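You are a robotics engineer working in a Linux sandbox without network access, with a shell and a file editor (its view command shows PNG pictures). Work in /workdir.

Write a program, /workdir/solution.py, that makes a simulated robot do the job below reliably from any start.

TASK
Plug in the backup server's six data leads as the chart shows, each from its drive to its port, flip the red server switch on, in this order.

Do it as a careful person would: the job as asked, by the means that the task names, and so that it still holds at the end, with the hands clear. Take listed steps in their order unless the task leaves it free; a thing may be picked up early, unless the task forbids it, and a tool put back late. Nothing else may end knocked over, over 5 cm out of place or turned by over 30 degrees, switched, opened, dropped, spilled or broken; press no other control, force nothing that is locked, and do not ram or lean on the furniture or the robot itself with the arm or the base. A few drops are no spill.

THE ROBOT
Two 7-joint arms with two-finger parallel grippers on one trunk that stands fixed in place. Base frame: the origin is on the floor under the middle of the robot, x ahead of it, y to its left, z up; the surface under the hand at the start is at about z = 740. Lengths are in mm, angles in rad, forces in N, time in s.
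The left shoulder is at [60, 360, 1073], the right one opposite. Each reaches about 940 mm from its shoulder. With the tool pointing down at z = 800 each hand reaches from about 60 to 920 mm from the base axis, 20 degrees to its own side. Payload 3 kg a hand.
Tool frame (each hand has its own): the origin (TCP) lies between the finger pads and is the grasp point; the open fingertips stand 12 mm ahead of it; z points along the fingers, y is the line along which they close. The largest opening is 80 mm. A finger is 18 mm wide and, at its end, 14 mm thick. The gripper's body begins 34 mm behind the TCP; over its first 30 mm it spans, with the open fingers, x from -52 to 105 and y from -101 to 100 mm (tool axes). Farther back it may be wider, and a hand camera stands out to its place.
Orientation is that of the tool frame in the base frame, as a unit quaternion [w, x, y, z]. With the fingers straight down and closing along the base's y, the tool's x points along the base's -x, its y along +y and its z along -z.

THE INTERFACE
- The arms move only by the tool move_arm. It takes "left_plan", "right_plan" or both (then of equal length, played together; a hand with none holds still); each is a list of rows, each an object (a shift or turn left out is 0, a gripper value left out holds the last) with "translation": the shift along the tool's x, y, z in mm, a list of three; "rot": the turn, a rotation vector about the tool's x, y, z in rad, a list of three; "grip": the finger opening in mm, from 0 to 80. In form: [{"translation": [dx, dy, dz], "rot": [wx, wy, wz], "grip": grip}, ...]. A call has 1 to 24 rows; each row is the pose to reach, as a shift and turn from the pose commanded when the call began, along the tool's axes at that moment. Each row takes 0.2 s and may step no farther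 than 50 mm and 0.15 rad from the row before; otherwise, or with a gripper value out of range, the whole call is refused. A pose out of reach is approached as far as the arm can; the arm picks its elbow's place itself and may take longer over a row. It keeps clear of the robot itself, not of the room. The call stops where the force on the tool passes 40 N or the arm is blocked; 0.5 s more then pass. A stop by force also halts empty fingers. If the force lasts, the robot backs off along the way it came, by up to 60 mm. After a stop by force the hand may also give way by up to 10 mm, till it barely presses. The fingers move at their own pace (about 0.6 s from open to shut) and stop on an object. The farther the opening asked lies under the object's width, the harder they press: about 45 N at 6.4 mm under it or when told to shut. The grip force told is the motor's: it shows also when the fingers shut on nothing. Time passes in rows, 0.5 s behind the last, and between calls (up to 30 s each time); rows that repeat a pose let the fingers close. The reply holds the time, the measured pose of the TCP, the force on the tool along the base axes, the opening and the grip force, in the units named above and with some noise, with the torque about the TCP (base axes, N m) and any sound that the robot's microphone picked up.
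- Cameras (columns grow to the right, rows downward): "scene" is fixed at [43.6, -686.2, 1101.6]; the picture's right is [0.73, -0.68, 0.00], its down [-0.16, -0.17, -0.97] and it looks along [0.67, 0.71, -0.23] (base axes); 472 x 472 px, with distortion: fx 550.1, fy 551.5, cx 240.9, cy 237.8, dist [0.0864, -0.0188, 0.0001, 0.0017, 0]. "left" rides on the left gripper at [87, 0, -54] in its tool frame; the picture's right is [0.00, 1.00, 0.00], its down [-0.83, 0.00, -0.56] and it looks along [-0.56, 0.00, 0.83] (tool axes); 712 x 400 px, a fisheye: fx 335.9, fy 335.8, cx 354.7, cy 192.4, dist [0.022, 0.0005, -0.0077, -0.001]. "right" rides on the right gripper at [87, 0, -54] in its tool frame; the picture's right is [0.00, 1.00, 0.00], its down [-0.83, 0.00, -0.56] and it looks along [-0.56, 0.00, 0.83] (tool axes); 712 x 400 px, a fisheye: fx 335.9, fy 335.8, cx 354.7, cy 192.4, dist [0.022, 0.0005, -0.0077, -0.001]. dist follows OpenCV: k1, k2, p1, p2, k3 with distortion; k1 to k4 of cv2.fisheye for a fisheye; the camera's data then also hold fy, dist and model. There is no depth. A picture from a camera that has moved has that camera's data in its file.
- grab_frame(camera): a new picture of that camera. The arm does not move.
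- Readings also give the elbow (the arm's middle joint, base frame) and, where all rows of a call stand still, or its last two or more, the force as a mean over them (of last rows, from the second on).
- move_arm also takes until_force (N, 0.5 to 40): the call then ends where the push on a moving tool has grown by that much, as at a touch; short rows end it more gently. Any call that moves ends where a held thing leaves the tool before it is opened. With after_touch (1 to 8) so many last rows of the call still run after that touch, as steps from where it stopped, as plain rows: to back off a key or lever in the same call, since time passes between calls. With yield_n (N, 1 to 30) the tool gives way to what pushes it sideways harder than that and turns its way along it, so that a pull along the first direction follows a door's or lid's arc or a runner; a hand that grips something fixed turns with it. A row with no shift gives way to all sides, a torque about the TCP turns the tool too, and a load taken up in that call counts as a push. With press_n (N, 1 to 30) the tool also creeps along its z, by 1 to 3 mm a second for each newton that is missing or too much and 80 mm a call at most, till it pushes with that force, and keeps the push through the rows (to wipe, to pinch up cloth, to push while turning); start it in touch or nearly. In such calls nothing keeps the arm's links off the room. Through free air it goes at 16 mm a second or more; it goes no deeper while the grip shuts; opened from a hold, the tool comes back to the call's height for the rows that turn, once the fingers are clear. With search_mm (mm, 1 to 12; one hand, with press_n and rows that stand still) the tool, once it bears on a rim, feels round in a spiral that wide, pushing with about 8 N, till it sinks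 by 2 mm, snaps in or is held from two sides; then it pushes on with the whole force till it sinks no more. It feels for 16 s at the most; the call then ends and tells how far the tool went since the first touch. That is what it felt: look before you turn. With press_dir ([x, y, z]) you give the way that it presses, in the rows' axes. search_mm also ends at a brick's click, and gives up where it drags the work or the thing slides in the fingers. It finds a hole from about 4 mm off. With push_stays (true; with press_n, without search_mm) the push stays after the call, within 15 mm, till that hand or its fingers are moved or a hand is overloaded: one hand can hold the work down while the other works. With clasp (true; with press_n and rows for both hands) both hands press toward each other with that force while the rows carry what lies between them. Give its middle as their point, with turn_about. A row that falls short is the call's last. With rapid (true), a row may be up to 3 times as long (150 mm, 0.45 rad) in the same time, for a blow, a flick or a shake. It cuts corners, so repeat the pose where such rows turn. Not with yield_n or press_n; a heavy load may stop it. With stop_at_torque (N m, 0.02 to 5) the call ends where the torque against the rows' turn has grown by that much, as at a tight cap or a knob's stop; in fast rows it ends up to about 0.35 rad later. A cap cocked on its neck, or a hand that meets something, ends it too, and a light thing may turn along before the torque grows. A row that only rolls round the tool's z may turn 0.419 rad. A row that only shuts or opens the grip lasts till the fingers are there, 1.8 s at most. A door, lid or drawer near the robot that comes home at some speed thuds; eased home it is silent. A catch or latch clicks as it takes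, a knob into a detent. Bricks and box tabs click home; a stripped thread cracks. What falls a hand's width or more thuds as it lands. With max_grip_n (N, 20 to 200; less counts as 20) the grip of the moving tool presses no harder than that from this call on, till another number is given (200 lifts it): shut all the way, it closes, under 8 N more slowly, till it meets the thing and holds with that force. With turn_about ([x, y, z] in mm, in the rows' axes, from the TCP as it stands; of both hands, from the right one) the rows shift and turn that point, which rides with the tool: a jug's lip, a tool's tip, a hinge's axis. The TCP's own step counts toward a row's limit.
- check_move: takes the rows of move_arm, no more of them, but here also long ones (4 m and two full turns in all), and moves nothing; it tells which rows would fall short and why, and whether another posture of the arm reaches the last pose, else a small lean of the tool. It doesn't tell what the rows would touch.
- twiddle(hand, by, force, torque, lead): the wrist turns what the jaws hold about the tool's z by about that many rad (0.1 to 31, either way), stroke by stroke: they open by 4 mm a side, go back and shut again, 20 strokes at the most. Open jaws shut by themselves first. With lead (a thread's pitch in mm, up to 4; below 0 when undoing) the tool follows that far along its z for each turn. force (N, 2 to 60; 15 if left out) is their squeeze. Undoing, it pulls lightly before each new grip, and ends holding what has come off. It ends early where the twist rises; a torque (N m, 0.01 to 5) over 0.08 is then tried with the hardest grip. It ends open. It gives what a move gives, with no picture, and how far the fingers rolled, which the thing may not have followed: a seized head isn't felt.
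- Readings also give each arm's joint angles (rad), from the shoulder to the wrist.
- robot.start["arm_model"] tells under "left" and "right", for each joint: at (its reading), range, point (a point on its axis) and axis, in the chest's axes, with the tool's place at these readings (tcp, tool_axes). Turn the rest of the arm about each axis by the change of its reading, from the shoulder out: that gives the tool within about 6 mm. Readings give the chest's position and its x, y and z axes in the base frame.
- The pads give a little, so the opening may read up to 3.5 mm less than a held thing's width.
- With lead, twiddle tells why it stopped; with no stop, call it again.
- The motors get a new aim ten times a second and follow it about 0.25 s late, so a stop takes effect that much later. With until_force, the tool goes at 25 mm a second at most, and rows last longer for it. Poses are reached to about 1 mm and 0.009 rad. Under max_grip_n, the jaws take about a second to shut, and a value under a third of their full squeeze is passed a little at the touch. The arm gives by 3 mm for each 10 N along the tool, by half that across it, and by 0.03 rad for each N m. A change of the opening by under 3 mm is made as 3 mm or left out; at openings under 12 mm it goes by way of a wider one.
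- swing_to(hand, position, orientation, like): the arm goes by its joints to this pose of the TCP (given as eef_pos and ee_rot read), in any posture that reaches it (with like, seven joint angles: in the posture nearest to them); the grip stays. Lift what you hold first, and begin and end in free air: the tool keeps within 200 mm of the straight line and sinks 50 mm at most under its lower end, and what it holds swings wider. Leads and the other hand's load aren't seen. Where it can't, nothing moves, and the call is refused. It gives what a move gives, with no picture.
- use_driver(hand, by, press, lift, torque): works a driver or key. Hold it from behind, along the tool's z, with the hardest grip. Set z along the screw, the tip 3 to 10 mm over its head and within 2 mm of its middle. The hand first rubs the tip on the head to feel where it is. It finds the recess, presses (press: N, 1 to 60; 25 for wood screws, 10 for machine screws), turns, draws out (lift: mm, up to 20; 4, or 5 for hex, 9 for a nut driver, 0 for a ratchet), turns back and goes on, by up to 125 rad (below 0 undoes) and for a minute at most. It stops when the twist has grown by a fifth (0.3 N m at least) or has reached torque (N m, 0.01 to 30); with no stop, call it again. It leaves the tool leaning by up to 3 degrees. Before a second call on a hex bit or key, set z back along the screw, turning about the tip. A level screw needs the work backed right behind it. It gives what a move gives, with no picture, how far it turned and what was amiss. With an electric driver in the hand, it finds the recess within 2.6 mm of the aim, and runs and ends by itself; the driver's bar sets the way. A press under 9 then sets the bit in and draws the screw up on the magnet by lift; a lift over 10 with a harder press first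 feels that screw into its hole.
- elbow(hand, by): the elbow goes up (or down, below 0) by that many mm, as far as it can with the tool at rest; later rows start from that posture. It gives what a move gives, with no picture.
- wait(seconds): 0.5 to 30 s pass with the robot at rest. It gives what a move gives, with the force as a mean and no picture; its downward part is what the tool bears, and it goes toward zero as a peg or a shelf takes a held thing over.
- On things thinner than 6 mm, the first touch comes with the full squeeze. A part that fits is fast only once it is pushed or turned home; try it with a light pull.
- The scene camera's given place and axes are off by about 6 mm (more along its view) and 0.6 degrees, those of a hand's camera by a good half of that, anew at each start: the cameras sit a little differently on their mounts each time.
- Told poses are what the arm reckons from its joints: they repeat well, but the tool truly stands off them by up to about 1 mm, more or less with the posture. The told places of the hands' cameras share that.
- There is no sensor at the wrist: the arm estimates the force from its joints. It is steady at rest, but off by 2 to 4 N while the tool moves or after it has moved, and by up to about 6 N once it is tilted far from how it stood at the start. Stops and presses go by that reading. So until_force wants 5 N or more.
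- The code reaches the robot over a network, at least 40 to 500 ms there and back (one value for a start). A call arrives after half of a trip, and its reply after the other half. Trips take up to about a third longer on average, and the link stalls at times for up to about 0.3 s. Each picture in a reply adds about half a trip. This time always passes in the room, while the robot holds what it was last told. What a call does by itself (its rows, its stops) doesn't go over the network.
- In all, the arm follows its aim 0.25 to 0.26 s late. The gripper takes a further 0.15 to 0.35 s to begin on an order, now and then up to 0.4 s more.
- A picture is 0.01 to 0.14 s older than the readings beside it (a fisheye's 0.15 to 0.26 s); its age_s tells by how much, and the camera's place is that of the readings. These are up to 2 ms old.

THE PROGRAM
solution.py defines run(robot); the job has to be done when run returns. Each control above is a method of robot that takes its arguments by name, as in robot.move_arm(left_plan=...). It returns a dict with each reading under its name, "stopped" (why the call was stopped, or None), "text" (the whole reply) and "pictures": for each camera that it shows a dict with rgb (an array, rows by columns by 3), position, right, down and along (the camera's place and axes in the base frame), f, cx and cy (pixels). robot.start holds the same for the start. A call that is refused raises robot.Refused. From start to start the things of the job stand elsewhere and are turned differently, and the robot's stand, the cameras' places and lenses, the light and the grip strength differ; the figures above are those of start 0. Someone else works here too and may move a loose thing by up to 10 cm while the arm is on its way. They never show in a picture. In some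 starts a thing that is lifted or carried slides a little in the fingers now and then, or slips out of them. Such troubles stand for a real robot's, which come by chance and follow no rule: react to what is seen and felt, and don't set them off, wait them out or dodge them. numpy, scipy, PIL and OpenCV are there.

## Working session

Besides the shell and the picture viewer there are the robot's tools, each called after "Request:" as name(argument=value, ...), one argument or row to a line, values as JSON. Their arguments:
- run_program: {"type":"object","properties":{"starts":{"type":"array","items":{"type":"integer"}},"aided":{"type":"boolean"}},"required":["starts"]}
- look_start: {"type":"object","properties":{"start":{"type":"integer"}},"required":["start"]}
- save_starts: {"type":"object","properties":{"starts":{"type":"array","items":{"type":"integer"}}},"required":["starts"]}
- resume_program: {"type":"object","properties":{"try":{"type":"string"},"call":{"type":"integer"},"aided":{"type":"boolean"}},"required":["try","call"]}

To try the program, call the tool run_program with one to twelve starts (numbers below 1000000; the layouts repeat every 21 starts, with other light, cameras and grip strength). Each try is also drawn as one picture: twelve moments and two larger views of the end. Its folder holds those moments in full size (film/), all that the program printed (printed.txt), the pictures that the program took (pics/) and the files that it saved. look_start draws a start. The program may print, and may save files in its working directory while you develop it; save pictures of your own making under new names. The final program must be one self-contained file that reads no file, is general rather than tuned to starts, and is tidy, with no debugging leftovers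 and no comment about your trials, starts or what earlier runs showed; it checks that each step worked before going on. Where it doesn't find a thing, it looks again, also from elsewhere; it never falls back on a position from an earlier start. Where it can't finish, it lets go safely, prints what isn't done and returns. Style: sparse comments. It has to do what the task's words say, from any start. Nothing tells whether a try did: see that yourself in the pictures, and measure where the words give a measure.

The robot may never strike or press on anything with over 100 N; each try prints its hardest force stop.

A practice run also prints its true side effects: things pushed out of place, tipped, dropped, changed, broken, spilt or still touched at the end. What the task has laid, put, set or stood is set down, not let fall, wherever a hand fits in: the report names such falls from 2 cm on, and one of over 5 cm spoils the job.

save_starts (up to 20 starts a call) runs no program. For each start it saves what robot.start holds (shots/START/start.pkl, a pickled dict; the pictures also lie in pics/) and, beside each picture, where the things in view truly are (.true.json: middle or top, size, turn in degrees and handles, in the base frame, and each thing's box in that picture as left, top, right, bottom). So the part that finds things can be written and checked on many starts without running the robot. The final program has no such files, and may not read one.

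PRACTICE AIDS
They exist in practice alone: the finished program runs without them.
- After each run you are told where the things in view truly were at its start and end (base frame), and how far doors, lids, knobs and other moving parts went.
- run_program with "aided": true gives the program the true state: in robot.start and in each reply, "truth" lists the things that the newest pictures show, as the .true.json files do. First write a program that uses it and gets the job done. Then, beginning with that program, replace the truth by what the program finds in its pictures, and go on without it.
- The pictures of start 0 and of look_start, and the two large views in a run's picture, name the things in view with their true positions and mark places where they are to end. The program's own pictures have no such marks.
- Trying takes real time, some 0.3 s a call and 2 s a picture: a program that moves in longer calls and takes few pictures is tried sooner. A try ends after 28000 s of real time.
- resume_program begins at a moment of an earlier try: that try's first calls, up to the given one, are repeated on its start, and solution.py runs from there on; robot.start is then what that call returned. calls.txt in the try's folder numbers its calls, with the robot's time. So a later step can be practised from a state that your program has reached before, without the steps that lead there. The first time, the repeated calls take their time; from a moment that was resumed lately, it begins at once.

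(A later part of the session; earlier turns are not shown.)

```bash
cd /workdir; ls runs | tail -30; grep -l search_mm dev/*.py dev/*/*.py 2>/dev/null | head; grep -rh -i "spiral\|felt\|since the first touch" runs/*/printed.txt runs/*/log.txt 2>/dev/null | cut -c1-330 | head -30; cat dev/ctx.sh
```

```text
014_start17
016_start17
017_start1
017_start10
017_start12
017_start13
017_start5
017_start9
018_start1
018_start12
018_start5
018_start9
019_start1
020_start12
020_start5
021_start0
021_start17
022_start17
023_start0
023_start17
024_start0
024_start17
024_start8
025_start0
026_start1
026_start10
026_start12
026_start2
026_start6
026_start9
dev/ex6.py
dev/ex7.py
dev/src_024/f_lead.py
   pressed 4.1 [-0.6  0.1 -9. ] [-1.4, 1.7, 2.3] [-0.06, -0.18, 0.18] 16.2 ['the left tool went since the first touch: [-0.8, 0.7, -8.6]', 'heard: snap', 'stopped in row 5 (left hand): it sank and bears again, or is held from two sides; the commanded pose is now the measured one']
   pressed 6.9 [-0.6 -0.8 -8.5] [-2.0, 1.4, 1.0] [-0.23, -0.19, 0.23] 16.2 ['the left tool went since the first touch: [-2.6, -0.8, -8.7]', 'heard: snap', 'stopped in row 5 (left hand): it sank and bears again, or is held from two sides; the commanded pose is now the measured one']
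   pressed 6.6 [-0.7 -0.7 -8.7] [-3.3, 0.5, -0.2] [-0.16, -0.24, 0.34] 16.2 ['the left tool went since the first touch: [-0.5, -2.1, -8.7]', 'heard: snap', 'stopped in row 5 (left hand): it sank and bears again, or is held from two sides; the commanded pose is now the measured one']
   pressed 6.5 [-0.7 -0.9 -8.7] [-1.5, 0.1, 1.6] [-0.2, -0.19, 0.33] 16.2 ['the left tool went since the first touch: [1.6, 3.7, -8.9]', 'heard: snap', 'stopped in row 5 (left hand): it sank and bears again, or is held from two sides; the commanded pose is now the measured one']
   pressed 10.1 [-0.3 -0.9 -2.5] [0.7, -1.1, 0.5] [-0.09, -0.05, 0.1] 16.2 ['the left tool went since the first touch: [-0.3, -1.0, -1.9]', 'stopped in row 5 (left hand): it sank and bears again, or is held from two sides; the commanded pose is now the measured one']
   pressed 5.5 [-1.2 -0.9 -7.1] [-2.4, 1.4, 0.5] [-0.15, -0.25, 0.27] 16.2 ['the left tool went since the first touch: [-1.5, 0.8, -7.0]', 'stopped in row 5 (left hand): it sank and bears again, or is held from two sides; the commanded pose is now the measured one']
   pressed 5.2 [-0.4 -1.4 -3.9] [-1.0, -0.8, 1.3] [0.05, -0.2, 0.4] 16.2 ['the left tool went since the first touch: [-1.1, 0.5, -2.7]', 'stopped in row 5 (left hand): it sank and bears again, or is held from two sides; the commanded pose is now the measured one']
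 234.6 gpress move l p[774  57 876] hd-89 ln51 w16.2 F[3 0 1] el[ 337  254 1210] q[ 0.4  0.9 -0.2  1.4  1.3  1.  -2.1] the left tool went since the first touch: [-1.7, -2.5, -8.4] | heard: snap | stopped in row 7 (left hand): it sank and bears again, or is held from two sides; the commanded pose is now the measured one
 263.5 gpress move r p[633 121 799] hd2 ln46 w11.9 F[-2  1  1] el[ 190  -78 1174] q[ 1.3  1.1 -0.7  1.7 -0.6  0.   1.6] the right tool went since the first touch: [2.3, -9.8, -9.5] | stopped in row 7 (right hand): it sank and bears again, or is held from two sides; the commanded pose is now the measured one
 626.3 rpress move r p[633  94 799] hd-1 ln51 w11.9 F[-2  0  2] el[ 158  -59 1154] q[ 1.5  1.2 -0.9  1.8 -0.4 -0.   1.7] the right tool went since the first touch: [0.7, 0.4, -8.9] | heard: snap | stopped in row 7 (right hand): it sank and bears again, or is held from two sides; the commanded pose is now the measured one
 764.9 bpress move l p[636 -67 798] hd-0 ln48 w11.9 F[1 0 1] el[ 169   67 1169] q[ 1.4  1.1 -0.9  1.8 -0.5 -0.1  1.6] the left tool went since the first touch: [3.6, 0.8, -9.1] | heard: snap | stopped in row 7 (left hand): it sank and bears again, or is held from two sides; the commanded pose is now the measured one
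 955.2 wpress move r p[774 -27 875] hd89 ln51 w17.2 F[ 1 -2  0] el[ 346 -268 1202] q[ 0.3  0.9 -0.   1.3  1.2  0.9 -2.1] the right tool went since the first touch: [-1.6, 1.7, -9.4] | heard: snap | stopped in row 7 (right hand): it sank and bears again, or is held from two sides; the commanded pose is now the measured one
1087.1 ppress move r p[773 -72 878] hd89 ln51 w16.2 F[ 0 -5  1] el[ 346 -299 1219] q[ 0.2  0.9  0.1  1.4  1.1  0.9 -2.1] the right tool went since the first touch: [-2.2, 2.2, -7.3] | stopped in row 7 (right hand): it sank and bears again, or is held from two sides; the commanded pose is now the measured one
1115.9 ppress move l p[633 -26 798] hd-1 ln50 w11.9 F[2 0 1] el[ 158   60 1157] q[ 1.5  1.2 -1.   1.9 -0.5 -0.2  1.7] the left tool went since the first touch: [2.7, 0.7, -8.9] | heard: snap | stopped in row 7 (left hand): it sank and bears again, or is held from two sides; the commanded pose is now the measured one
 202.3 gpress move r p[607  41 798] hd6 ln48 w12.1 F[0 2 0] el[ 148  -61 1170] q[ 1.5  1.1 -1.   2.  -0.6 -0.3  1.6] the right tool went since the first touch: [1.8, 0.3, -9.2] | heard: snap | stopped in row 7 (right hand): it sank and bears again, or is held from two sides; the commanded pose is now the measured one
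 790.5 wpress move l p[623 -37 800] hd6 ln51 w12.1 F[-1 -3 -1] el[ 140   57 1163] q[ 1.5  1.1 -1.   1.9 -0.5 -0.1  1.8] the left tool went since the first touch: [2.8, 1.1, -8.7] | heard: snap | stopped in row 7 (left hand): it sank and bears again, or is held from two sides; the commanded pose is now the measured one
 913.9 ppress move r p[ 769 -146  877] hd96 ln50 w16.9 F[ 0  2 -4] el[ 339 -241 1194] q[ 0.6  1.  -0.7  1.4  1.5  1.4 -2.3] the right tool went since the first touch: [-1.1, 1.7, -8.0] | heard: snap | stopped in row 7 (right hand): it sank and bears again, or is held from two sides; the commanded pose is now the measured one
 187.0 gpress move l p[623  95 876] hd-87 ln51 w16.2 F[ 0 -2  3] el[ 228  162 1270] q[ 1.1  0.8 -1.   2.   1.8  1.3 -2.3] the left tool went since the first touch: [-1.6, -0.6, -8.9] | heard: snap | stopped in row 7 (left hand): it sank and bears again, or is held from two sides; the commanded pose is now the measured one
 843.9 bpress move l p[487 -35 798] hd3 ln48 w12.0 F[ 1 -1  0] el[  27   56 1187] q[-1.2 -1.1  2.2  2.3 -0.  -0.1  1.4] the left tool went since the first touch: [3.7, 1.9, -9.0] | heard: snap | stopped in row 7 (left hand): it sank and bears again, or is held from two sides; the commanded pose is now the measured one
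 978.8 wpress move r p[628  -2 878] hd94 ln53 w17.1 F[2 0 1] el[ 284 -265 1291] q[ 0.4  0.6  0.   1.9  1.3  0.8 -2.3] the right tool went since the first touch: [0.3, -8.6, -8.7] | stopped in row 7 (right hand): it sank and bears again, or is held from two sides; the commanded pose is now the measured one
1005.9 wpress move r p[631   0 878] hd94 ln52 w17.1 F[ 0 -2  1] el[ 288 -272 1289] q[ 0.3  0.6  0.1  1.9  1.3  0.8 -2.3] the right tool went since the first touch: [2.5, -7.8, -8.6] | stopped in row 7 (right hand): it sank and bears again, or is held from two sides; the commanded pose is now the measured one
1032.9 wpress move r p[632   0 877] hd94 ln53 w17.1 F[0 2 0] el[ 293 -280 1288] q[ 0.3  0.6  0.2  1.9  1.3  0.8 -2.3] the right tool went since the first touch: [2.9, -8.5, -8.6] | stopped in row 7 (right hand): it sank and bears again, or is held from two sides; the commanded pose is now the measured one
1068.6 wpress move r p[626  14 877] hd93 ln52 w17.1 F[2 0 0] el[ 313 -326 1277] q[-0.   0.7  0.6  1.9  1.1  0.5 -2.2] the right tool went since the first touch: [-2.8, 5.2, -8.5] | heard: snap | stopped in row 7 (right hand): it sank and bears again, or is held from two sides; the commanded pose is now the measured one
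1098.0 wpress move l p[478  85 800] hd3 ln47 w11.2 F[ 0 -1  0] el[  31   52 1177] q[-1.2 -1.1  2.   2.6 -0.3 -0.5  1.7] the left tool went since the first touch: [1.7, 2.2, -6.4] | stopped in row 7 (left hand): it sank and bears again, or is held from two sides; the commanded pose is now the measured one
1288.0 ppress move l p[483   6 809] hd2 ln47 w11.2 F[-2  0 11] el[  33   62 1204] q[-1.2 -1.   2.2  2.4  0.1 -0.3  1.3] the left tool went since the first touch: [2.7, 2.5, -0.7]
1317.4 ppress move l p[486   5 802] hd3 ln50 w11.2 F[ 2 -3  9] el[  24   55 1184] q[-1.2 -1.1  2.2  2.4  0.1 -0.3  1.3] the left tool went since the first touch: [5.4, 1.7, -7.0]
#!/bin/bash
# ctx.sh run_start pattern before [nth] : log lines before the nth match
n=$(grep -nE "$2" /workdir/runs/$1/log.txt | sed -n "${4:-1}p" | cut -d: -f1)
sed -n "$((n-$3>0?n-$3:1)),$((n+${A:-0}))p" /workdir/runs/$1/log.txt | sed -E 's/stops so far.*//; s/; the commanded pose.*//; s/\(the readings are from after the stop\)//; s/ out of reach, approached as far as the arm can//' | { if [ -z "$Q" ]; then sed -E 's/ el\[[^]]*\] q\[[^]]*\]//'; else cat; fi; } | cut -c1-${W:-230}
```

```bash
cd /workdir; for s in 6 2; do echo == $s; grep -E "# (LEAD|PRESS|SETBACK|HELD)" runs/026_start$s/log.txt | head -70 | cut -c1-130; done; tail -3 runs/026_start6/log.txt | cut -c1-100; cat runs/026_start6/printed.txt | tail -20
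```

```text
== 6
   # LEAD green
   # HELD 25 right off [-2.3 -1.2  0.2] lean 47 w 11.2 True d[ 2.4 -4.9 -1. ] yaw-0 tilt1/2
   # HELD 34 left off [-0.3 -0.1  0.4] lean 50 w 16.2 True d[-1.6 -1.2  0.3] yaw-1 tilt12/13
   # HELD 35 left off [-0.2 -0.   0.5] lean 50 w 16.2 True d[-0.7 -0.8 -0. ] yaw-1 tilt0/0
   # PRESS left [] True depth 9.7
   # HELD 36 right off [-2.8 -1.2  0.4] lean 47 w 11.2 True d[-4.7  1.2 -0.7] yaw-1 tilt0/1
   # PRESS right [] False depth -0.6
   # HELD 37 right off [-3.2 -1.2  0.5] lean 47 w 11.2 True d[-4.   0.5 -1. ] yaw1 tilt0/0
   # PRESS right [] True depth 8.0
   # LEAD yellow
   # HELD 50 left off [-0.4 -1.1  0.4] lean 50 w 17.8 False d[-2.3 -2.4 -0.5] yaw-11 tilt4/3
   # HELD 56 left off [-0.2  1.2  0.2] lean 50 w 16.2 True d[-1.  -1.  -0.5] yaw1 tilt2/2
   # HELD 67 right off [-5.1 -1.3 -1.1] lean 47 w 11.2 True d[ 1.1 -2.3 -0.5] yaw1 tilt12/13
   # HELD 68 left off [-0.2  1.2  0.4] lean 50 w 16.2 True d[-0.5 -1.4 -0.1] yaw0 tilt0/1
   # PRESS left [] True depth 9.8
   # HELD 69 right off [-5.5 -1.3 -1.2] lean 47 w 11.2 True d[-2.4  1.3 -0.9] yaw0 tilt0/1
   # PRESS right [] False depth -0.4
   # HELD 70 right off [-6.2 -1.2 -1.6] lean 48 w 11.2 False d[-1.4  1.4  0. ] yaw0 tilt1/2
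   # SETBACK insert the yellow plug did not go in
   # HELD 79 left off [-0.  -0.6 -0.4] lean 50 w 16.9 True d[-1.8 -1.4  0.3] yaw-0 tilt28/30
   # HELD 88 right off [-1.4 -1.2  0.2] lean 48 w 11.2 True d[ 1.9 -2.3 -2. ] yaw-2 tilt34/36
   # HELD 89 left off [-0.1 -0.6 -0.2] lean 50 w 16.9 True d[-0.1 -2.  -0.1] yaw0 tilt0/2
   # PRESS left [] True depth 9.8
   # HELD 90 right off [-2.  -1.2 -0.2] lean 49 w 11.2 True d[-1.2  1.  -0.2] yaw-0 tilt1/2
   # PRESS right [] False depth -1.0
   # HELD 91 right off [-1.7 -1.2  0. ] lean 48 w 11.2 True d[-1.7  1.  -0.6] yaw0 tilt1/3
   # PRESS right [] False depth -0.6
   # HELD 92 right off [-1.9 -1.2 -0.2] lean 49 w 11.2 True d[-1.   0.8 -0.5] yaw0 tilt0/3
   # PRESS right [] False depth -0.8
   # HELD 93 right off [-2.  -1.2 -0.2] lean 49 w 11.2 True d[-1.8  1.1 -0.2] yaw0 tilt0/3
   # PRESS right [] False depth -1.6
   # HELD 94 right off [-1.6 -1.2 -0. ] lean 48 w 11.2 True d[-1.2  1.  -0.2] yaw0 tilt0/3
   # PRESS right [] False depth -0.6
   # HELD 95 right off [-1.6 -1.2 -0. ] lean 48 w 11.2 True d[-1.9  0.9 -1.1] yaw0 tilt0/3
   # PRESS right [] False depth -0.3
   # HELD 96 right off [-1.8 -1.2 -0.3] lean 48 w 11.2 True d[-1.1  1.2  0.1] yaw0 tilt1/2
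   # PRESS right [] False depth -1.5
   # HELD 97 right off [-1.5 -1.3 -0.3] lean 48 w 11.2 True d[-1.7  0.5 -0.9] yaw0 tilt0/3
   # PRESS right [] False depth -1.4
   # HELD 98 right off [-1.3 -1.3 -0.3] lean 48 w 11.2 True d[-2.2  0.9 -0.8] yaw-0 tilt0/3
   # PRESS right [] False depth -1.1
   # SETBACK insert the yellow plug did not go in
   # HELD 107 left off [-0.2 -0.1 -0.3] lean 50 w 16.2 True d[-1.5 -1.2  0.8] yaw0 tilt34/32
   # HELD 116 right off [ 2.7 -1.2 -0.9] lean 47 w 12.1 True d[ 2.6 -4.5 -2.5] yaw0 tilt36/37
   # HELD 117 left off [-0.2 -0.1 -0.5] lean 50 w 16.2 True d[-0.2 -1.2  0.3] yaw-1 tilt0/2
   # PRESS left [] True depth 9.2
   # HELD 118 right off [2.1 0.9 3.8] lean 48 w 12.1 True d[-3.6  2.9 -5.3] yaw1 tilt1/1
   # PRESS right [] False depth 3.2
   # PRESS right [-5] False depth 3.3
   # PRESS right [10] False depth 3.6
   # PRESS right [-15] False depth 3.8
   # PRESS right [20] False depth 4.1
   # HELD 119 right off [ 2.1 -1.1 -1.8] lean 47 w 12.1 True d[-4.   0.6 -1. ] yaw0 tilt1/6
   # PRESS right [] False depth 0.4
   # HELD 120 right off [ 2.9 -1.2 -2.2] lean 47 w 12.1 True d[-4.7  1.1 -0.8] yaw1 tilt1/6
   # PRESS right [] False depth -0.6
   # HELD 121 right off [3.2 0.2 6.1] lean 46 w 12.1 True d[-5.6  2.  -8.9] yaw-0 tilt1/5
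   # PRESS right [] False depth 12.3
   # PRESS right [-5] False depth 14.2
   # PRESS right [10] True depth 16.5
   # LEAD red
   # HELD 135 right off [-3.9 -1.3 -0.5] lean 48 w 11.2 True d[ 0.8 -2.6 -1.3] yaw0 tilt2/2
   # HELD 144 left off [-0.1  0.2  0.6] lean 50 w 16.6 True d[-0.9 -0.1 -0.6] yaw-3 tilt12/13
   # HELD 145 left off [-0.1  0.4  0.8] lean 50 w 16.4 True d[-1.  -0.  -0.6] yaw-2 tilt0/1
   # PRESS left [] False depth 7.9
   # PRESS left [-5] True depth 9.8
   # HELD 146 right off [-4.4 -1.3 -1. ] lean 48 w 11.2 True d[-1.8  0.8  0.1] yaw1 tilt1/1
   # PRESS right [] False depth -1.0
   # HELD 147 right off [-5.1 -1.3 -0.8] lean 49 w 11.2 True d[-1.2  0.9 -0.2] yaw0 tilt0/2
   # PRESS right [] True depth 7.4
== 2
   # LEAD green
   # HELD 24 right off [1.1 0.6 0.1] lean 47 w 12.0 True d[ 0.6  1.8 -0.4] yaw-0 tilt3/3
   # SETBACK catch a move ended early: stopped in row 5 (left hand): the arm was blocked (forearm on something outside); the comma
   # HELD 36 left off [ 1.  -0.3 -0. ] lean 50 w 16.1 True d[ 1.4 -1.1 -1.1] yaw0 tilt16/15
   # HELD 37 left off [ 1.  -0.6 -0. ] lean 50 w 16.1 True d[ 1.4 -1.  -1. ] yaw0 tilt1/1
   # PRESS left [] True depth 10.3
   # HELD 38 right off [0.1 0.6 5.3] lean 46 w 12.0 True d[ 1.3  1.6 -4.7] yaw-0 tilt1/1
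   # PRESS right [] True depth 13.5
   # LEAD yellow
   # HELD 50 left off [ 0.9 -0.4  0.8] lean 50 w 16.1 True d[ 1.3 -1.1 -0.5] yaw-0 tilt2/2
   # HELD 64 right off [-6.   0.7 -0.2] lean 47 w 11.2 False d[ 1.3  0.4 -0.8] yaw1 tilt13/13
   # HELD 72 right off [-5.8  0.6 -0.1] lean 47 w 11.2 True d[ 1.   1.  -1.3] yaw0 tilt13/13
   # HELD 73 left off [ 1.  -0.5  0.7] lean 50 w 16.1 True d[ 1.5 -0.6 -0.5] yaw0 tilt0/0
   # PRESS left [] True depth 9.8
   # HELD 74 right off [-6.1  0.7 -0.2] lean 47 w 11.2 False d[-1.   0.7 -2.3] yaw1 tilt1/0
   # SETBACK insert the yellow plug did not go in
   # HELD 83 left off [ 1.1 -1.7 -0. ] lean 50 w 16.5 True d[ 1.6 -0.4 -0.6] yaw1 tilt29/30
   # HELD 95 right off [-0.2  0.8 -1.6] lean 46 w 12.0 True d[ 1.6  0.7 -1.6] yaw-1 tilt34/35
   # HELD 96 left off [ 1.1 -1.3 -0. ] lean 50 w 16.3 True d[ 2.2  0.2 -0.9] yaw2 tilt0/1
   # PRESS left [] True depth 10.2
   # HELD 97 right off [-0.1  0.6  4.1] lean 46 w 12.0 True d[-1.2  1.4 -5.9] yaw0 tilt0/1
   # PRESS right [] False depth 5.7
   # PRESS right [-5] False depth 7.8
   # PRESS right [10] False depth 7.2
   # PRESS right [-15] False depth 10.6
   # PRESS right [20] False depth 12.0
   # HELD 98 right off [-0.3  0.7 10.5] lean 46 w 12.0 False d[  2.5   1.8 -22.6] yaw0 tilt0/15
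   # SETBACK insert the yellow plug did not go in
   # HELD 107 left off [ 1.1 -0.   0.3] lean 50 w 16.3 True d[ 1.9 -1.6 -0.1] yaw1 tilt31/31
   # HELD 116 right off [0.7 0.7 0.2] lean 46 w 12.0 True d[ 0.8  0.3 -1.8] yaw-0 tilt43/43
   # HELD 117 left off [ 1.  -0.3  0.3] lean 50 w 16.1 True d[ 2.   0.1 -1.1] yaw1 tilt0/1
   # PRESS left [] True depth 10.6
   # HELD 118 right off [0.8 0.6 0.4] lean 46 w 12.0 True d[-1.2  1.5  0.5] yaw-1 tilt0/0
   # PRESS right [] True depth 8.4
   # LEAD red
   # HELD 132 right off [-5.4  0.7  2. ] lean 47 w 11.2 True d[ 0.7  1.6 -1. ] yaw-1 tilt4/5
   # HELD 141 left off [ 1.  -0.3 -0. ] lean 50 w 16.1 True d[ 1.8 -0.8 -0.4] yaw-1 tilt16/14
   # HELD 142 left off [ 1.  -0.7  0.1] lean 50 w 16.1 True d[ 1.2 -0.3 -0.2] yaw-1 tilt0/2
   # PRESS left [] True depth 9.8
   # HELD 143 right off [-5.4  0.6  1.8] lean 46 w 11.2 True d[ 0.5  1.6 -0.2] yaw-1 tilt0/1
   # PRESS right [] True depth 8.5
   # LEAD blue
   # SETBACK pick the blue plug was not taken
   # SETBACK pick the blue plug was not taken
   # SETBACK pick the blue plug was not taken
   # SETBACK pick the blue plug was not taken
   # SETBACK pick the blue plug was not taken
   # SETBACK search no blue plug was found within reach
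   # SETBACK search no blue plug was found within reach
   # SETBACK search no blue plug was found within reach
   # LEAD white
   # HELD 224 right off [ 0.6 -2.   0. ] lean 50 w 16.3 True d[ 2.1  0.1 -0.7] yaw1 tilt3/3
   # HELD 236 left off [0.  1.  0.9] lean 47 w 12.0 True d[ 1.7 -2.1  0.1] yaw1 tilt16/16
   # HELD 237 right off [ 0.8 -2.5 -0.1] lean 50 w 16.1 True d[ 1.  -1.2 -0.3] yaw0 tilt0/0
   # PRESS right [] False depth 0.4
   # HELD 238 right off [ 0.8 -3.  -0.3] lean 50 w 16.1 True d[ 1.2 -1.7 -0. ] yaw0 tilt0/1
   # PRESS right [] True depth 8.9
   # HELD 239 left off [0.6 0.9 1.4] lean 47 w 12.0 True d[ 0.1 -0.2 -0.6] yaw0 tilt1/1
   # PRESS left [] True depth 9.1
   # LEAD purple
   # HELD 251 left off [-1.6  1.1  0.8] lean 47 w 11.2 True no truth
   # HELD 260 right off [ 0.7 -0.6 -0.3] lean 50 w 16.1 True no truth
   # HELD 261 right off [ 0.7 -0.4 -0.2] lean 50 w 16.1 True no truth
   # PRESS right [] False depth 0.7
   # HELD 262 right off [ 0.8 -0.5 -0.2] lean 50 w 16.1 True no truth
   # PRESS right [] True depth 8.7
   # HELD 263 left off [-1.5  1.1  1.3] lean 47 w 11.2 True no truth
   # PRESS left [] True depth 9.8
   # LEAD blue
   # SETBACK search no blue plug was found within reach
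1370.5 pswitch_on move r p[ 512 -243  795] hd6 ln15 w0.0 F[-2 -1  2] el[ 247 -316 1337] q[ 0.3  0.4 
1372.5 pswitch_on move r p[ 511 -244  857] hd6 ln15 w0.0 F[-1  0  0] el[ 190 -348 1372] q[-0.   0.2 
1374.9 pswitch_on swin r p[ 470 -350 1071] hd0 ln8 w0.0 F[1 0 0] el[  34 -359 1399] q[ 0.  -0.3  0. 
313 s: the yellow plug did not go in
493 s: the yellow plug did not go in
915 s: a move ended early: stopped in row 13 (left hand): the force on the tool passed its limit at 49 N (the readings are from after the stop) (hand on the other arm); the commanded pose is now the measured one
918 s: a move ended early: stopped in row 3 (right hand): the force on the tool passed its limit at 45 N (the readings are from after the stop) (hand on the other arm); the commanded pose is now the measured one
922 s: a move ended early: stopped in row 3 (left hand): the force on the tool passed its limit at 40 N (the readings are from after the stop) (hand on the other arm); the commanded pose is now the measured one
925 s: a move ended early: stopped in row 3 (left hand): the force on the tool passed its limit at 40 N (the readings are from after the stop) (hand on the other arm); the commanded pose is now the measured one
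941 s: a move ended early: stopped in row 7 (right hand): the force on the tool passed its limit at 40 N (the readings are from after the stop) (hand on the other arm); the commanded pose is now the measured one
1271 s: a move ended early: out of reach
1274 s: a move ended early: stopped in row 4 (left hand): the force on the tool passed its limit at 40 N (the readings are from after the stop) (hand on the other arm); the commanded pose is now the measured one
1280 s: a move ended early: stopped in row 5 (left hand): the force on the tool passed its limit at 40 N (the readings are from after the stop) (hand on the other arm); the commanded pose is now the measured one
1334 s: a move ended early: stopped in row 7 (left hand): the force on the tool passed its limit at 40 N (the readings are from after the stop) (hand on the other arm); the commanded pose is now the measured one
All six leads are plugged in, and the server is on.
```

```bash
cd /workdir; cat dev/t14.py | head -50; cat dev/lib.py; sed -n '/LEAD green/,/LEAD yellow/p' runs/026_start6/log.txt | sed -E 's/ el\[[^]]*\] q\[[^]]*\]//' | cut -c1-150 | head -120
```

```text
exec(open('/workdir/dev/lib.py').read())
import collections,re
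def true_server(run,server):
    pts={}
    for f in sorted(glob.glob(run+'/*.pk'))[:-1]:
        if not ('search' in f or 'overview' in f): continue
        d=pickle.load(open(f,'rb'))
        for t in d['truth'] or []:
            if 'plug' not in t['name']: continue
            c=server.local(np.array(t['centre'],float))
            for k,s in enumerate(PORTS+DRIVES):
                if np.linalg.norm(c-s-12*Z)<3: pts[k]=c-s
    S=np.array([(PORTS+DRIVES)[k] for k in pts]); D=np.array(list(pts.values()))
    A=np.vstack([np.c_[np.ones(len(S)),0*S[:,0],-S[:,1]],np.c_[0*S[:,0],np.ones(len(S)),S[:,0]]]); 
    x=np.linalg.solve(A.T@A+np.diag([0,0,2e4]),A.T@np.r_[D[:,0],D[:,1]])
    return Frame(server(x[0],x[1],0),server.R@turn(Z*x[2])),x,len(S)
if __name__=='__main__':
  G=collections.defaultdict(list)
  for run in sys.argv[1:]:
    server,chart,st=state(run); true,x,n=true_server(run,server); print(run,x.round(3),n)
    log=open(run+'/log.txt').read(); cnt=collections.Counter()
    for f in sorted(glob.glob(run+'/*inspect.pk')):
        d=pickle.load(open(f,'rb')); h=d['hand']; c=d['colour']; tool=Frame(*d['poses'][h])
        if tool.origin[2]>930 or 'held' not in d: continue
        row=[r for r in st['rows'] if r[0]==c][0]; isd=(h=='left')==(row[1]<3); sock=DRIVES[row[1]] if isd else PORTS[row[2]]
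        ts=[t for t in d['truth'] if t['name']==c+' plug' and np.linalg.norm(t['centre']-tool.origin)<25]
        if not ts or np.linalg.norm((tool.origin-server(sock))[:2])>25: continue
        cnt[c,h]+=1
        if cnt[c,h]>2: continue
        v=load(f); lead=Lead.__new__(Lead); lead.colour=c; lead.held={h:Frame(*d['held'][h])}
        class A:
            look=lambda s,hand:v
            tool_of=lambda s,view:tool
        lead.arms=A(); e=End(server,sock); e.wide=d['wide'][h]; lead.ends={h:e}; lead.inspect(h)
        plug=tool.carry(lead.held[h]); ax=grip_axes(tool.R,lead.held[h])[:2]
        t=np.array(ts[0]['centre'],float); truth=ax@(t-true(sock)); a=ax@(plug(0.5*Z)-server(sock)); fr,n=refit_server([v],server); b=ax@(plug(0.5*Z)-fr(sock))
        print(f"  {f.split('/')[-1][:6]} {'D' if isd else 'P'} wide{int(e.wide)} err global {(a-truth).round(1)} refit {(b-truth).round(1)} n{n} dz{(fr(sock)-server(sock))[2]:.1f}")
        G[isd,e.wide].append(np.r_[a-truth,b-truth])
  for k in G: print(k,len(G[k]),np.mean(G[k],0),np.std(G[k],0))
import glob,pickle,time,sys,os
exec(''.join(open(f).read() for f in sorted(glob.glob('/workdir/src/*.py'))))
np.set_printoptions(precision=2,suppress=True,linewidth=170)
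def old(f,h=None): return View(pickle.load(open(f,'rb'))['pic'],h)

def load(f):
    d=pickle.load(open(f,'rb')); p=d['pic']; p['rgb']=cv2.imdecode(p['rgb'],1); v=View(p,d['hand']).correct(d['error']); v.d=d; v.truth=d['truth']; v.name=f; return v
def state(run):
    d=pickle.load(open(run+'/state.pk','rb')); return Frame(*d['server']),Frame(*d['chart']),d
def montage(ims,cols,out='v/a.png'):
    h=max(i.shape[0] for i in ims); w=max(i.shape[1] for i in ims)
    ims=[np.pad(i,((0,h-i.shape[0]),(0,w-i.shape[1]),(0,0))) for i in ims]
    while len(ims)%cols: ims.append(np.zeros_like(ims[0]))
    cv2.imwrite(out,np.vstack([np.hstack(ims[i:i+cols]) for i in range(0,len(ims),cols)])[...,::-1])
def shown(v,s=1):
    im=cv2.resize(np.ascontiguousarray(v.rgb[::-1,::-1]),None,fx=s,fy=s,interpolation=cv2.INTER_AREA); cv2.putText(im,v.name.split('/')[-1][:-3],(5,16),0,0.5,(255,255,0),1); return im
def draw(v,plug,half=60,s=3,img=None,col=(255,0,255)):
    c=v.project(plug.origin); x0,y0=np.clip((c-half).astype(int),0,np.array(v.rgb.shape[1::-1])-2*half)
    src=v.rgb if img is None else np.repeat((img*255).astype(np.uint8)[...,None],3,2)
    im=cv2.resize(src[y0:y0+2*half,x0:x0+2*half],None,fx=s,fy=s,interpolation=cv2.INTER_CUBIC)
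    for p in v.project(plug_outline(v,plug,True)[0]): cv2.circle(im,tuple((((p-[x0,y0])+.5)*s-.5).round().astype(int).tolist()),1,col,-1)
    return np.ascontiguousarray(im[::-1,::-1])
def versus(plug,truth,colour):
    ts=[t for t in truth or [] if t['name']==colour+' plug']
    if not ts: return 'no truth'
    c=plug(0.5*Z); t=min(ts,key=lambda t:np.linalg.norm(t['centre']-c)); w=plug.R[:,0]
    return f"d{(c-t['centre']).round(1)} yaw{wrap(np.arctan2(w[1],w[0])-t['yaw']*DEG,np.pi)/DEG:.0f} tilt{np.arccos(-plug.R[2,2])/DEG:.0f}/{t['tilt']}"
   # LEAD green
  38.0 gpick swin l p[ 470  350 1070] hd-0 ln8 w79.9 F[1 1 0] 
  38.7 gpick swin r p[ 470 -350 1070] hd0 ln8 w79.9 F[2 2 0] 
   # TABLE 13 [(0.93, [578.0, 346.0], 'd[ 0.6 -1.2 -0. ] yaw1 tilt90/90'), (0.79, [552.0, 305.0], 'd[-0.2 -1.   0. ] yaw3 tilt90/90')]
   # TABLE 14 [(0.63, [577.0, 340.0], 'd[ 0.6 -7.6  0.4] yaw-38 tilt91/90'), (0.53, [578.0, 343.0], 'd[ 0.3 -3.7 -0.2] yaw-20 tilt89/90')]
  42.4 gpick move l p[578 346 999] hd-32 ln0 w24.8 F[-2  0  0] 
  44.2 gpick move l p[578 346 835] hd-31 ln0 w24.8 F[-1  0  0] 
   # TABLE 15 [(0.98, [577.0, 346.0], 'd[-0.3 -0.7 -0.1] yaw0 tilt90/90'), (0.71, [552.0, 304.0], 'd[-0.6 -1.3 -0.3] yaw2 tilt90/90')]
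  46.4 gpick move l p[577 346 777] hd-32 ln0 w24.8 F[0 1 0] 
  48.0 gpick move l p[577 345 755] hd-32 ln0 w24.8 F[1 0 1] 
  49.6 gpick move l p[577 345 755] hd-32 ln0 w16.0 F[1 0 1] 
  52.4 ghoist move l p[ 427  351 1002] hd-55 ln0 w16.0 F[-1  0 -2] 
  55.0 ghoist move l p[ 400  346 1285] hd-90 ln0 w16.0 F[ 0  0 -1] 
  58.4 ghoist move l p[ 400   68 1285] hd-90 ln0 w16.0 F[0 1 1] 
  62.1 gcatch move r p[ 430 -200 1010] hd120 ln35 w50.0 F[-1 -1 -3] 
  63.9 ghanging move r p[ 479  -55 1004] hd146 ln43 w50.0 F[ 2 -1 -3] 
  65.6 ghanging move r p[ 451  -82 1005] hd123 ln43 w50.0 F[ 1  0 -1] 
  67.3 ghanging move r p[ 416  -95 1005] hd100 ln43 w50.0 F[0 0 0] 
   # shares [0.87, 0.91, 0.89] d[ 0.2 -2.5 -0.5] yaw-1 tilt1/2
   # HANG 18 [-5. -5.  1.] d[ 0.2 -2.5 -0.5] yaw-1 tilt1/2
   # TWIST -60
  70.8 gcatch move l p[ 458   42 1288] hd-140 ln0 w16.0 F[-1  0 -2] 
  73.4 gcatch move l p[ 465   32 1284] hd-150 ln0 w16.0 F[-2 -1  0] 
  75.6 ghanging move r p[ 479  -55 1005] hd146 ln43 w50.0 F[ 2 -2 -3] 
  77.3 ghanging move r p[ 451  -81 1004] hd123 ln43 w50.0 F[ 0 -1 -2] 
  79.0 ghanging move r p[ 416  -95 1004] hd100 ln43 w50.0 F[ 0 -4 -3] 
   # shares [0.85, 0.81, 0.9] d[-1.3 -3.5 -0.1] yaw-1 tilt1/2
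   # HANG 21 [ 2. -1.  0.] d[-1.3 -3.5 -0.1] yaw-1 tilt1/2
   # TWIST 0
  81.3 gcatch move r p[422 -47 938] hd115 ln47 w50.0 F[ 0  0 -3] 
  83.5 gcatch move r p[404  -6 938] hd118 ln48 w50.0 F[ 1 -1 -4] 
   # AROUND 23 moved [-4.3 -2.3  1.5] d[ 0.2 -0.5 -0.7] yaw1 tilt1/2
  85.1 gcatch move r p[404  -2 936] hd118 ln48 w50.0 F[ 2  0 -3] 
   # AROUND 24 moved [-1.5 -1.5  1.6] d[ 0.8 -2.4 -1.2] yaw-1 tilt2/2
  87.2 gcatch move r p[404  -2 936] hd118 ln48 w11.2 F[ 2  0 -3] 
   # HELD 25 right off [-2.3 -1.2  0.2] lean 47 w 11.2 True d[ 2.4 -4.9 -1. ] yaw-0 tilt1/2
  89.5 glet_hang move l p[ 400   67 1235] hd-90 ln0 w16.0 F[ 0 -1  1] 
  91.7 glet_hang move l p[ 401  110 1090] hd-90 ln25 w16.0 F[-2 -3 -1] 
  91.7 glet_hang move r p[ 400 -111 1090] hd90 ln25 w11.2 F[ 0  0 -2] 
  93.7 glet_hang move l p[400   0 955] hd-105 ln70 w16.0 F[ 0  0 -2] 
  93.7 glet_hang move r p[ 400  -67 1250] hd90 ln0 w11.2 F[0 0 1] 
  95.3 glet_hang move l p[400   0 955] hd-105 ln70 w50.0 F[ 0  0 -2] 
  96.8 glet_hang move l p[430 130 960] hd-110 ln48 w50.0 F[-1 -1 -1] 
  98.0 gcatch move l p[ 430  201 1010] hd-120 ln35 w50.0 F[ 0 -1 -2] 
  99.8 ghanging move l p[ 481   55 1006] hd-146 ln42 w50.0 F[ 1 -2 -1] 
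 101.5 ghanging move l p[ 453   84 1006] hd-123 ln43 w50.0 F[ 0 -1 -2] 
 103.2 ghanging move l p[ 417   97 1006] hd-100 ln43 w50.0 F[ 0 -1  0] 
   # shares [0.92, 0.9, 0.94] d[-0.9  0.3 -1.2] yaw2 tilt13/13
   # HANG 28 [ 9. -1.  2.] d[-0.9  0.3 -1.2] yaw2 tilt13/13
   # TWIST -95
 107.1 gcatch move r p[ 337  -13 1255] hd19 ln0 w11.2 F[0 0 0] 
 110.1 gcatch move r p[ 335   15 1247] hd-5 ln0 w11.2 F[1 1 0] 
 112.3 ghanging move l p[ 482   56 1005] hd-146 ln43 w50.0 F[-1 -2 -1] 
 114.0 ghanging move l p[ 454   83 1005] hd-123 ln43 w50.0 F[-1 -1 -2] 
 115.8 ghanging move l p[ 417   97 1005] hd-100 ln43 w50.0 F[-1 -1 -2] 
   # shares [0.92, 0.82, 0.96] d[-0.5 -0.7 -0.1] yaw4 tilt13/13
   # HANG 31 [-8.  2. -4.] d[-0.5 -0.7 -0.1] yaw4 tilt13/13
   # TWIST 0
 118.4 gcatch move l p[413  49 923] hd-115 ln63 w50.0 F[0 0 0] 
 120.6 gcatch move l p[394   9 932] hd-113 ln63 w50.0 F[ 0  0 -2] 
   # AROUND 33 moved [-0.  -0.1  0. ] d[-0.7 -0.7 -0.1] yaw4 tilt12/13
 122.4 gcatch move l p[394   9 933] hd-113 ln63 w16.2 F[-1  0 -3] 
   # HELD 34 left off [-0.3 -0.1  0.4] lean 50 w 16.2 True d[-1.6 -1.2  0.3] yaw-1 tilt12/13
 125.5 gto_drive move r p[ 400  -67 1200] hd90 ln0 w11.2 F[0 0 1] 
 127.7 gto_drive move l p[ 400  111 1090] hd-90 ln25 w16.2 F[-1 -2 -2] 
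 127.7 gto_drive move r p[ 400 -110 1090] hd90 ln25 w11.2 F[ 0  0 -1] 
 130.9 gto_drive move l p[ 699  -72 1017] hd-90 ln20 w16.2 F[-1  2 -1] 
 130.9 gto_drive move r p[ 653 -283 1040] hd90 ln0 w11.2 F[1 0 1] 
 133.4 gto_drive move l p[698 -73 907] hd-84 ln50 w16.2 F[-1  0 -1] 
   # HELD 35 left off [-0.2 -0.   0.5] lean 50 w 16.2 True d[-0.7 -0.8 -0. ] yaw-1 tilt0/0
 135.2 ginsert move l p[699 -72 890] hd-84 ln50 w16.2 F[ 0 -1 -1] 
 137.1 gpress move l p[699 -72 877] hd-84 ln50 w16.2 F[-6  0 18] heard: snap
   # PRESS left [] True depth 9.7
 138.1 ginsert move l p[699 -72 877] hd-84 ln50 w16.2 F[ 7 -7  2] 
 140.1 gleave move l p[699 -72 877] hd-83 ln50 w30.2 F[ 0 -1  0] 
 141.3 gleave move l p[692 -37 904] hd-83 ln50 w30.2 F[ 0 -2 -1] 
 142.8 gleave move l p[ 689   -5 1038] hd-84 ln15 w30.2 F[ 0  0 -1] 
 145.3 gleave swin l p[ 470  351 1070] hd0 ln8 w30.2 F[ 0 -2  0] 
 150.6 gto_port move r p[476 -20 879] hd6 ln47 w11.2 F[-2  0  1] 
 152.9 gto_port move r p[545 -13 829] hd6 ln47 w11.2 F[-2  1  0] 
   # HELD 36 right off [-2.8 -1.2  0.4] lean 47 w 11.2 True d[-4.7  1.2 -0.7] yaw-1 tilt0/1
 154.6 ginsert move r p[545 -12 812] hd7 ln47 w11.2 F[-1  2  2] 
 156.6 gpress move r p[545 -12 809] hd6 ln48 w11.2 F[-2  2 26] 
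   # PRESS right [] False depth -0.6
 157.6 ginsert move r p[545 -12 810] hd6 ln47 w11.2 F[-1  2  2] 
 159.2 ginsert move r p[544 -12 829] hd6 ln47 w11.2 F[-1  0  1] 
   # HELD 37 right off [-3.2 -1.2  0.5] lean 47 w 11.2 True d[-4.   0.5 -1. ] yaw1 tilt0/0
 160.9 ginsert move r p[542 -13 811] hd6 ln47 w11.2 F[-2  2  1] 
 162.9 gpress move r p[541 -12 801] hd6 ln48 w11.2 F[-2  6 23] heard: snap
   # PRESS right [] True depth 8.0
 163.9 ginsert move r p[542 -11 801] hd6 ln47 w11.2 F[-4  1  1] 
 165.4 gleave move r p[542 -11 802] hd6 ln47 w25.2 F[-1  0  2] 
 166.8 gleave move r p[509 -15 832] hd6 ln47 w25.2 F[-2  0  1] 
 168.8 gleave move r p[ 481  -19 1040] hd6 ln15 w25.2 F[1 1 1] 
 173.5 gleave swin r p[ 470 -350 1070] hd-0 ln8 w25.2 F[ 2 -1  0] 
   # LEAD yellow
```

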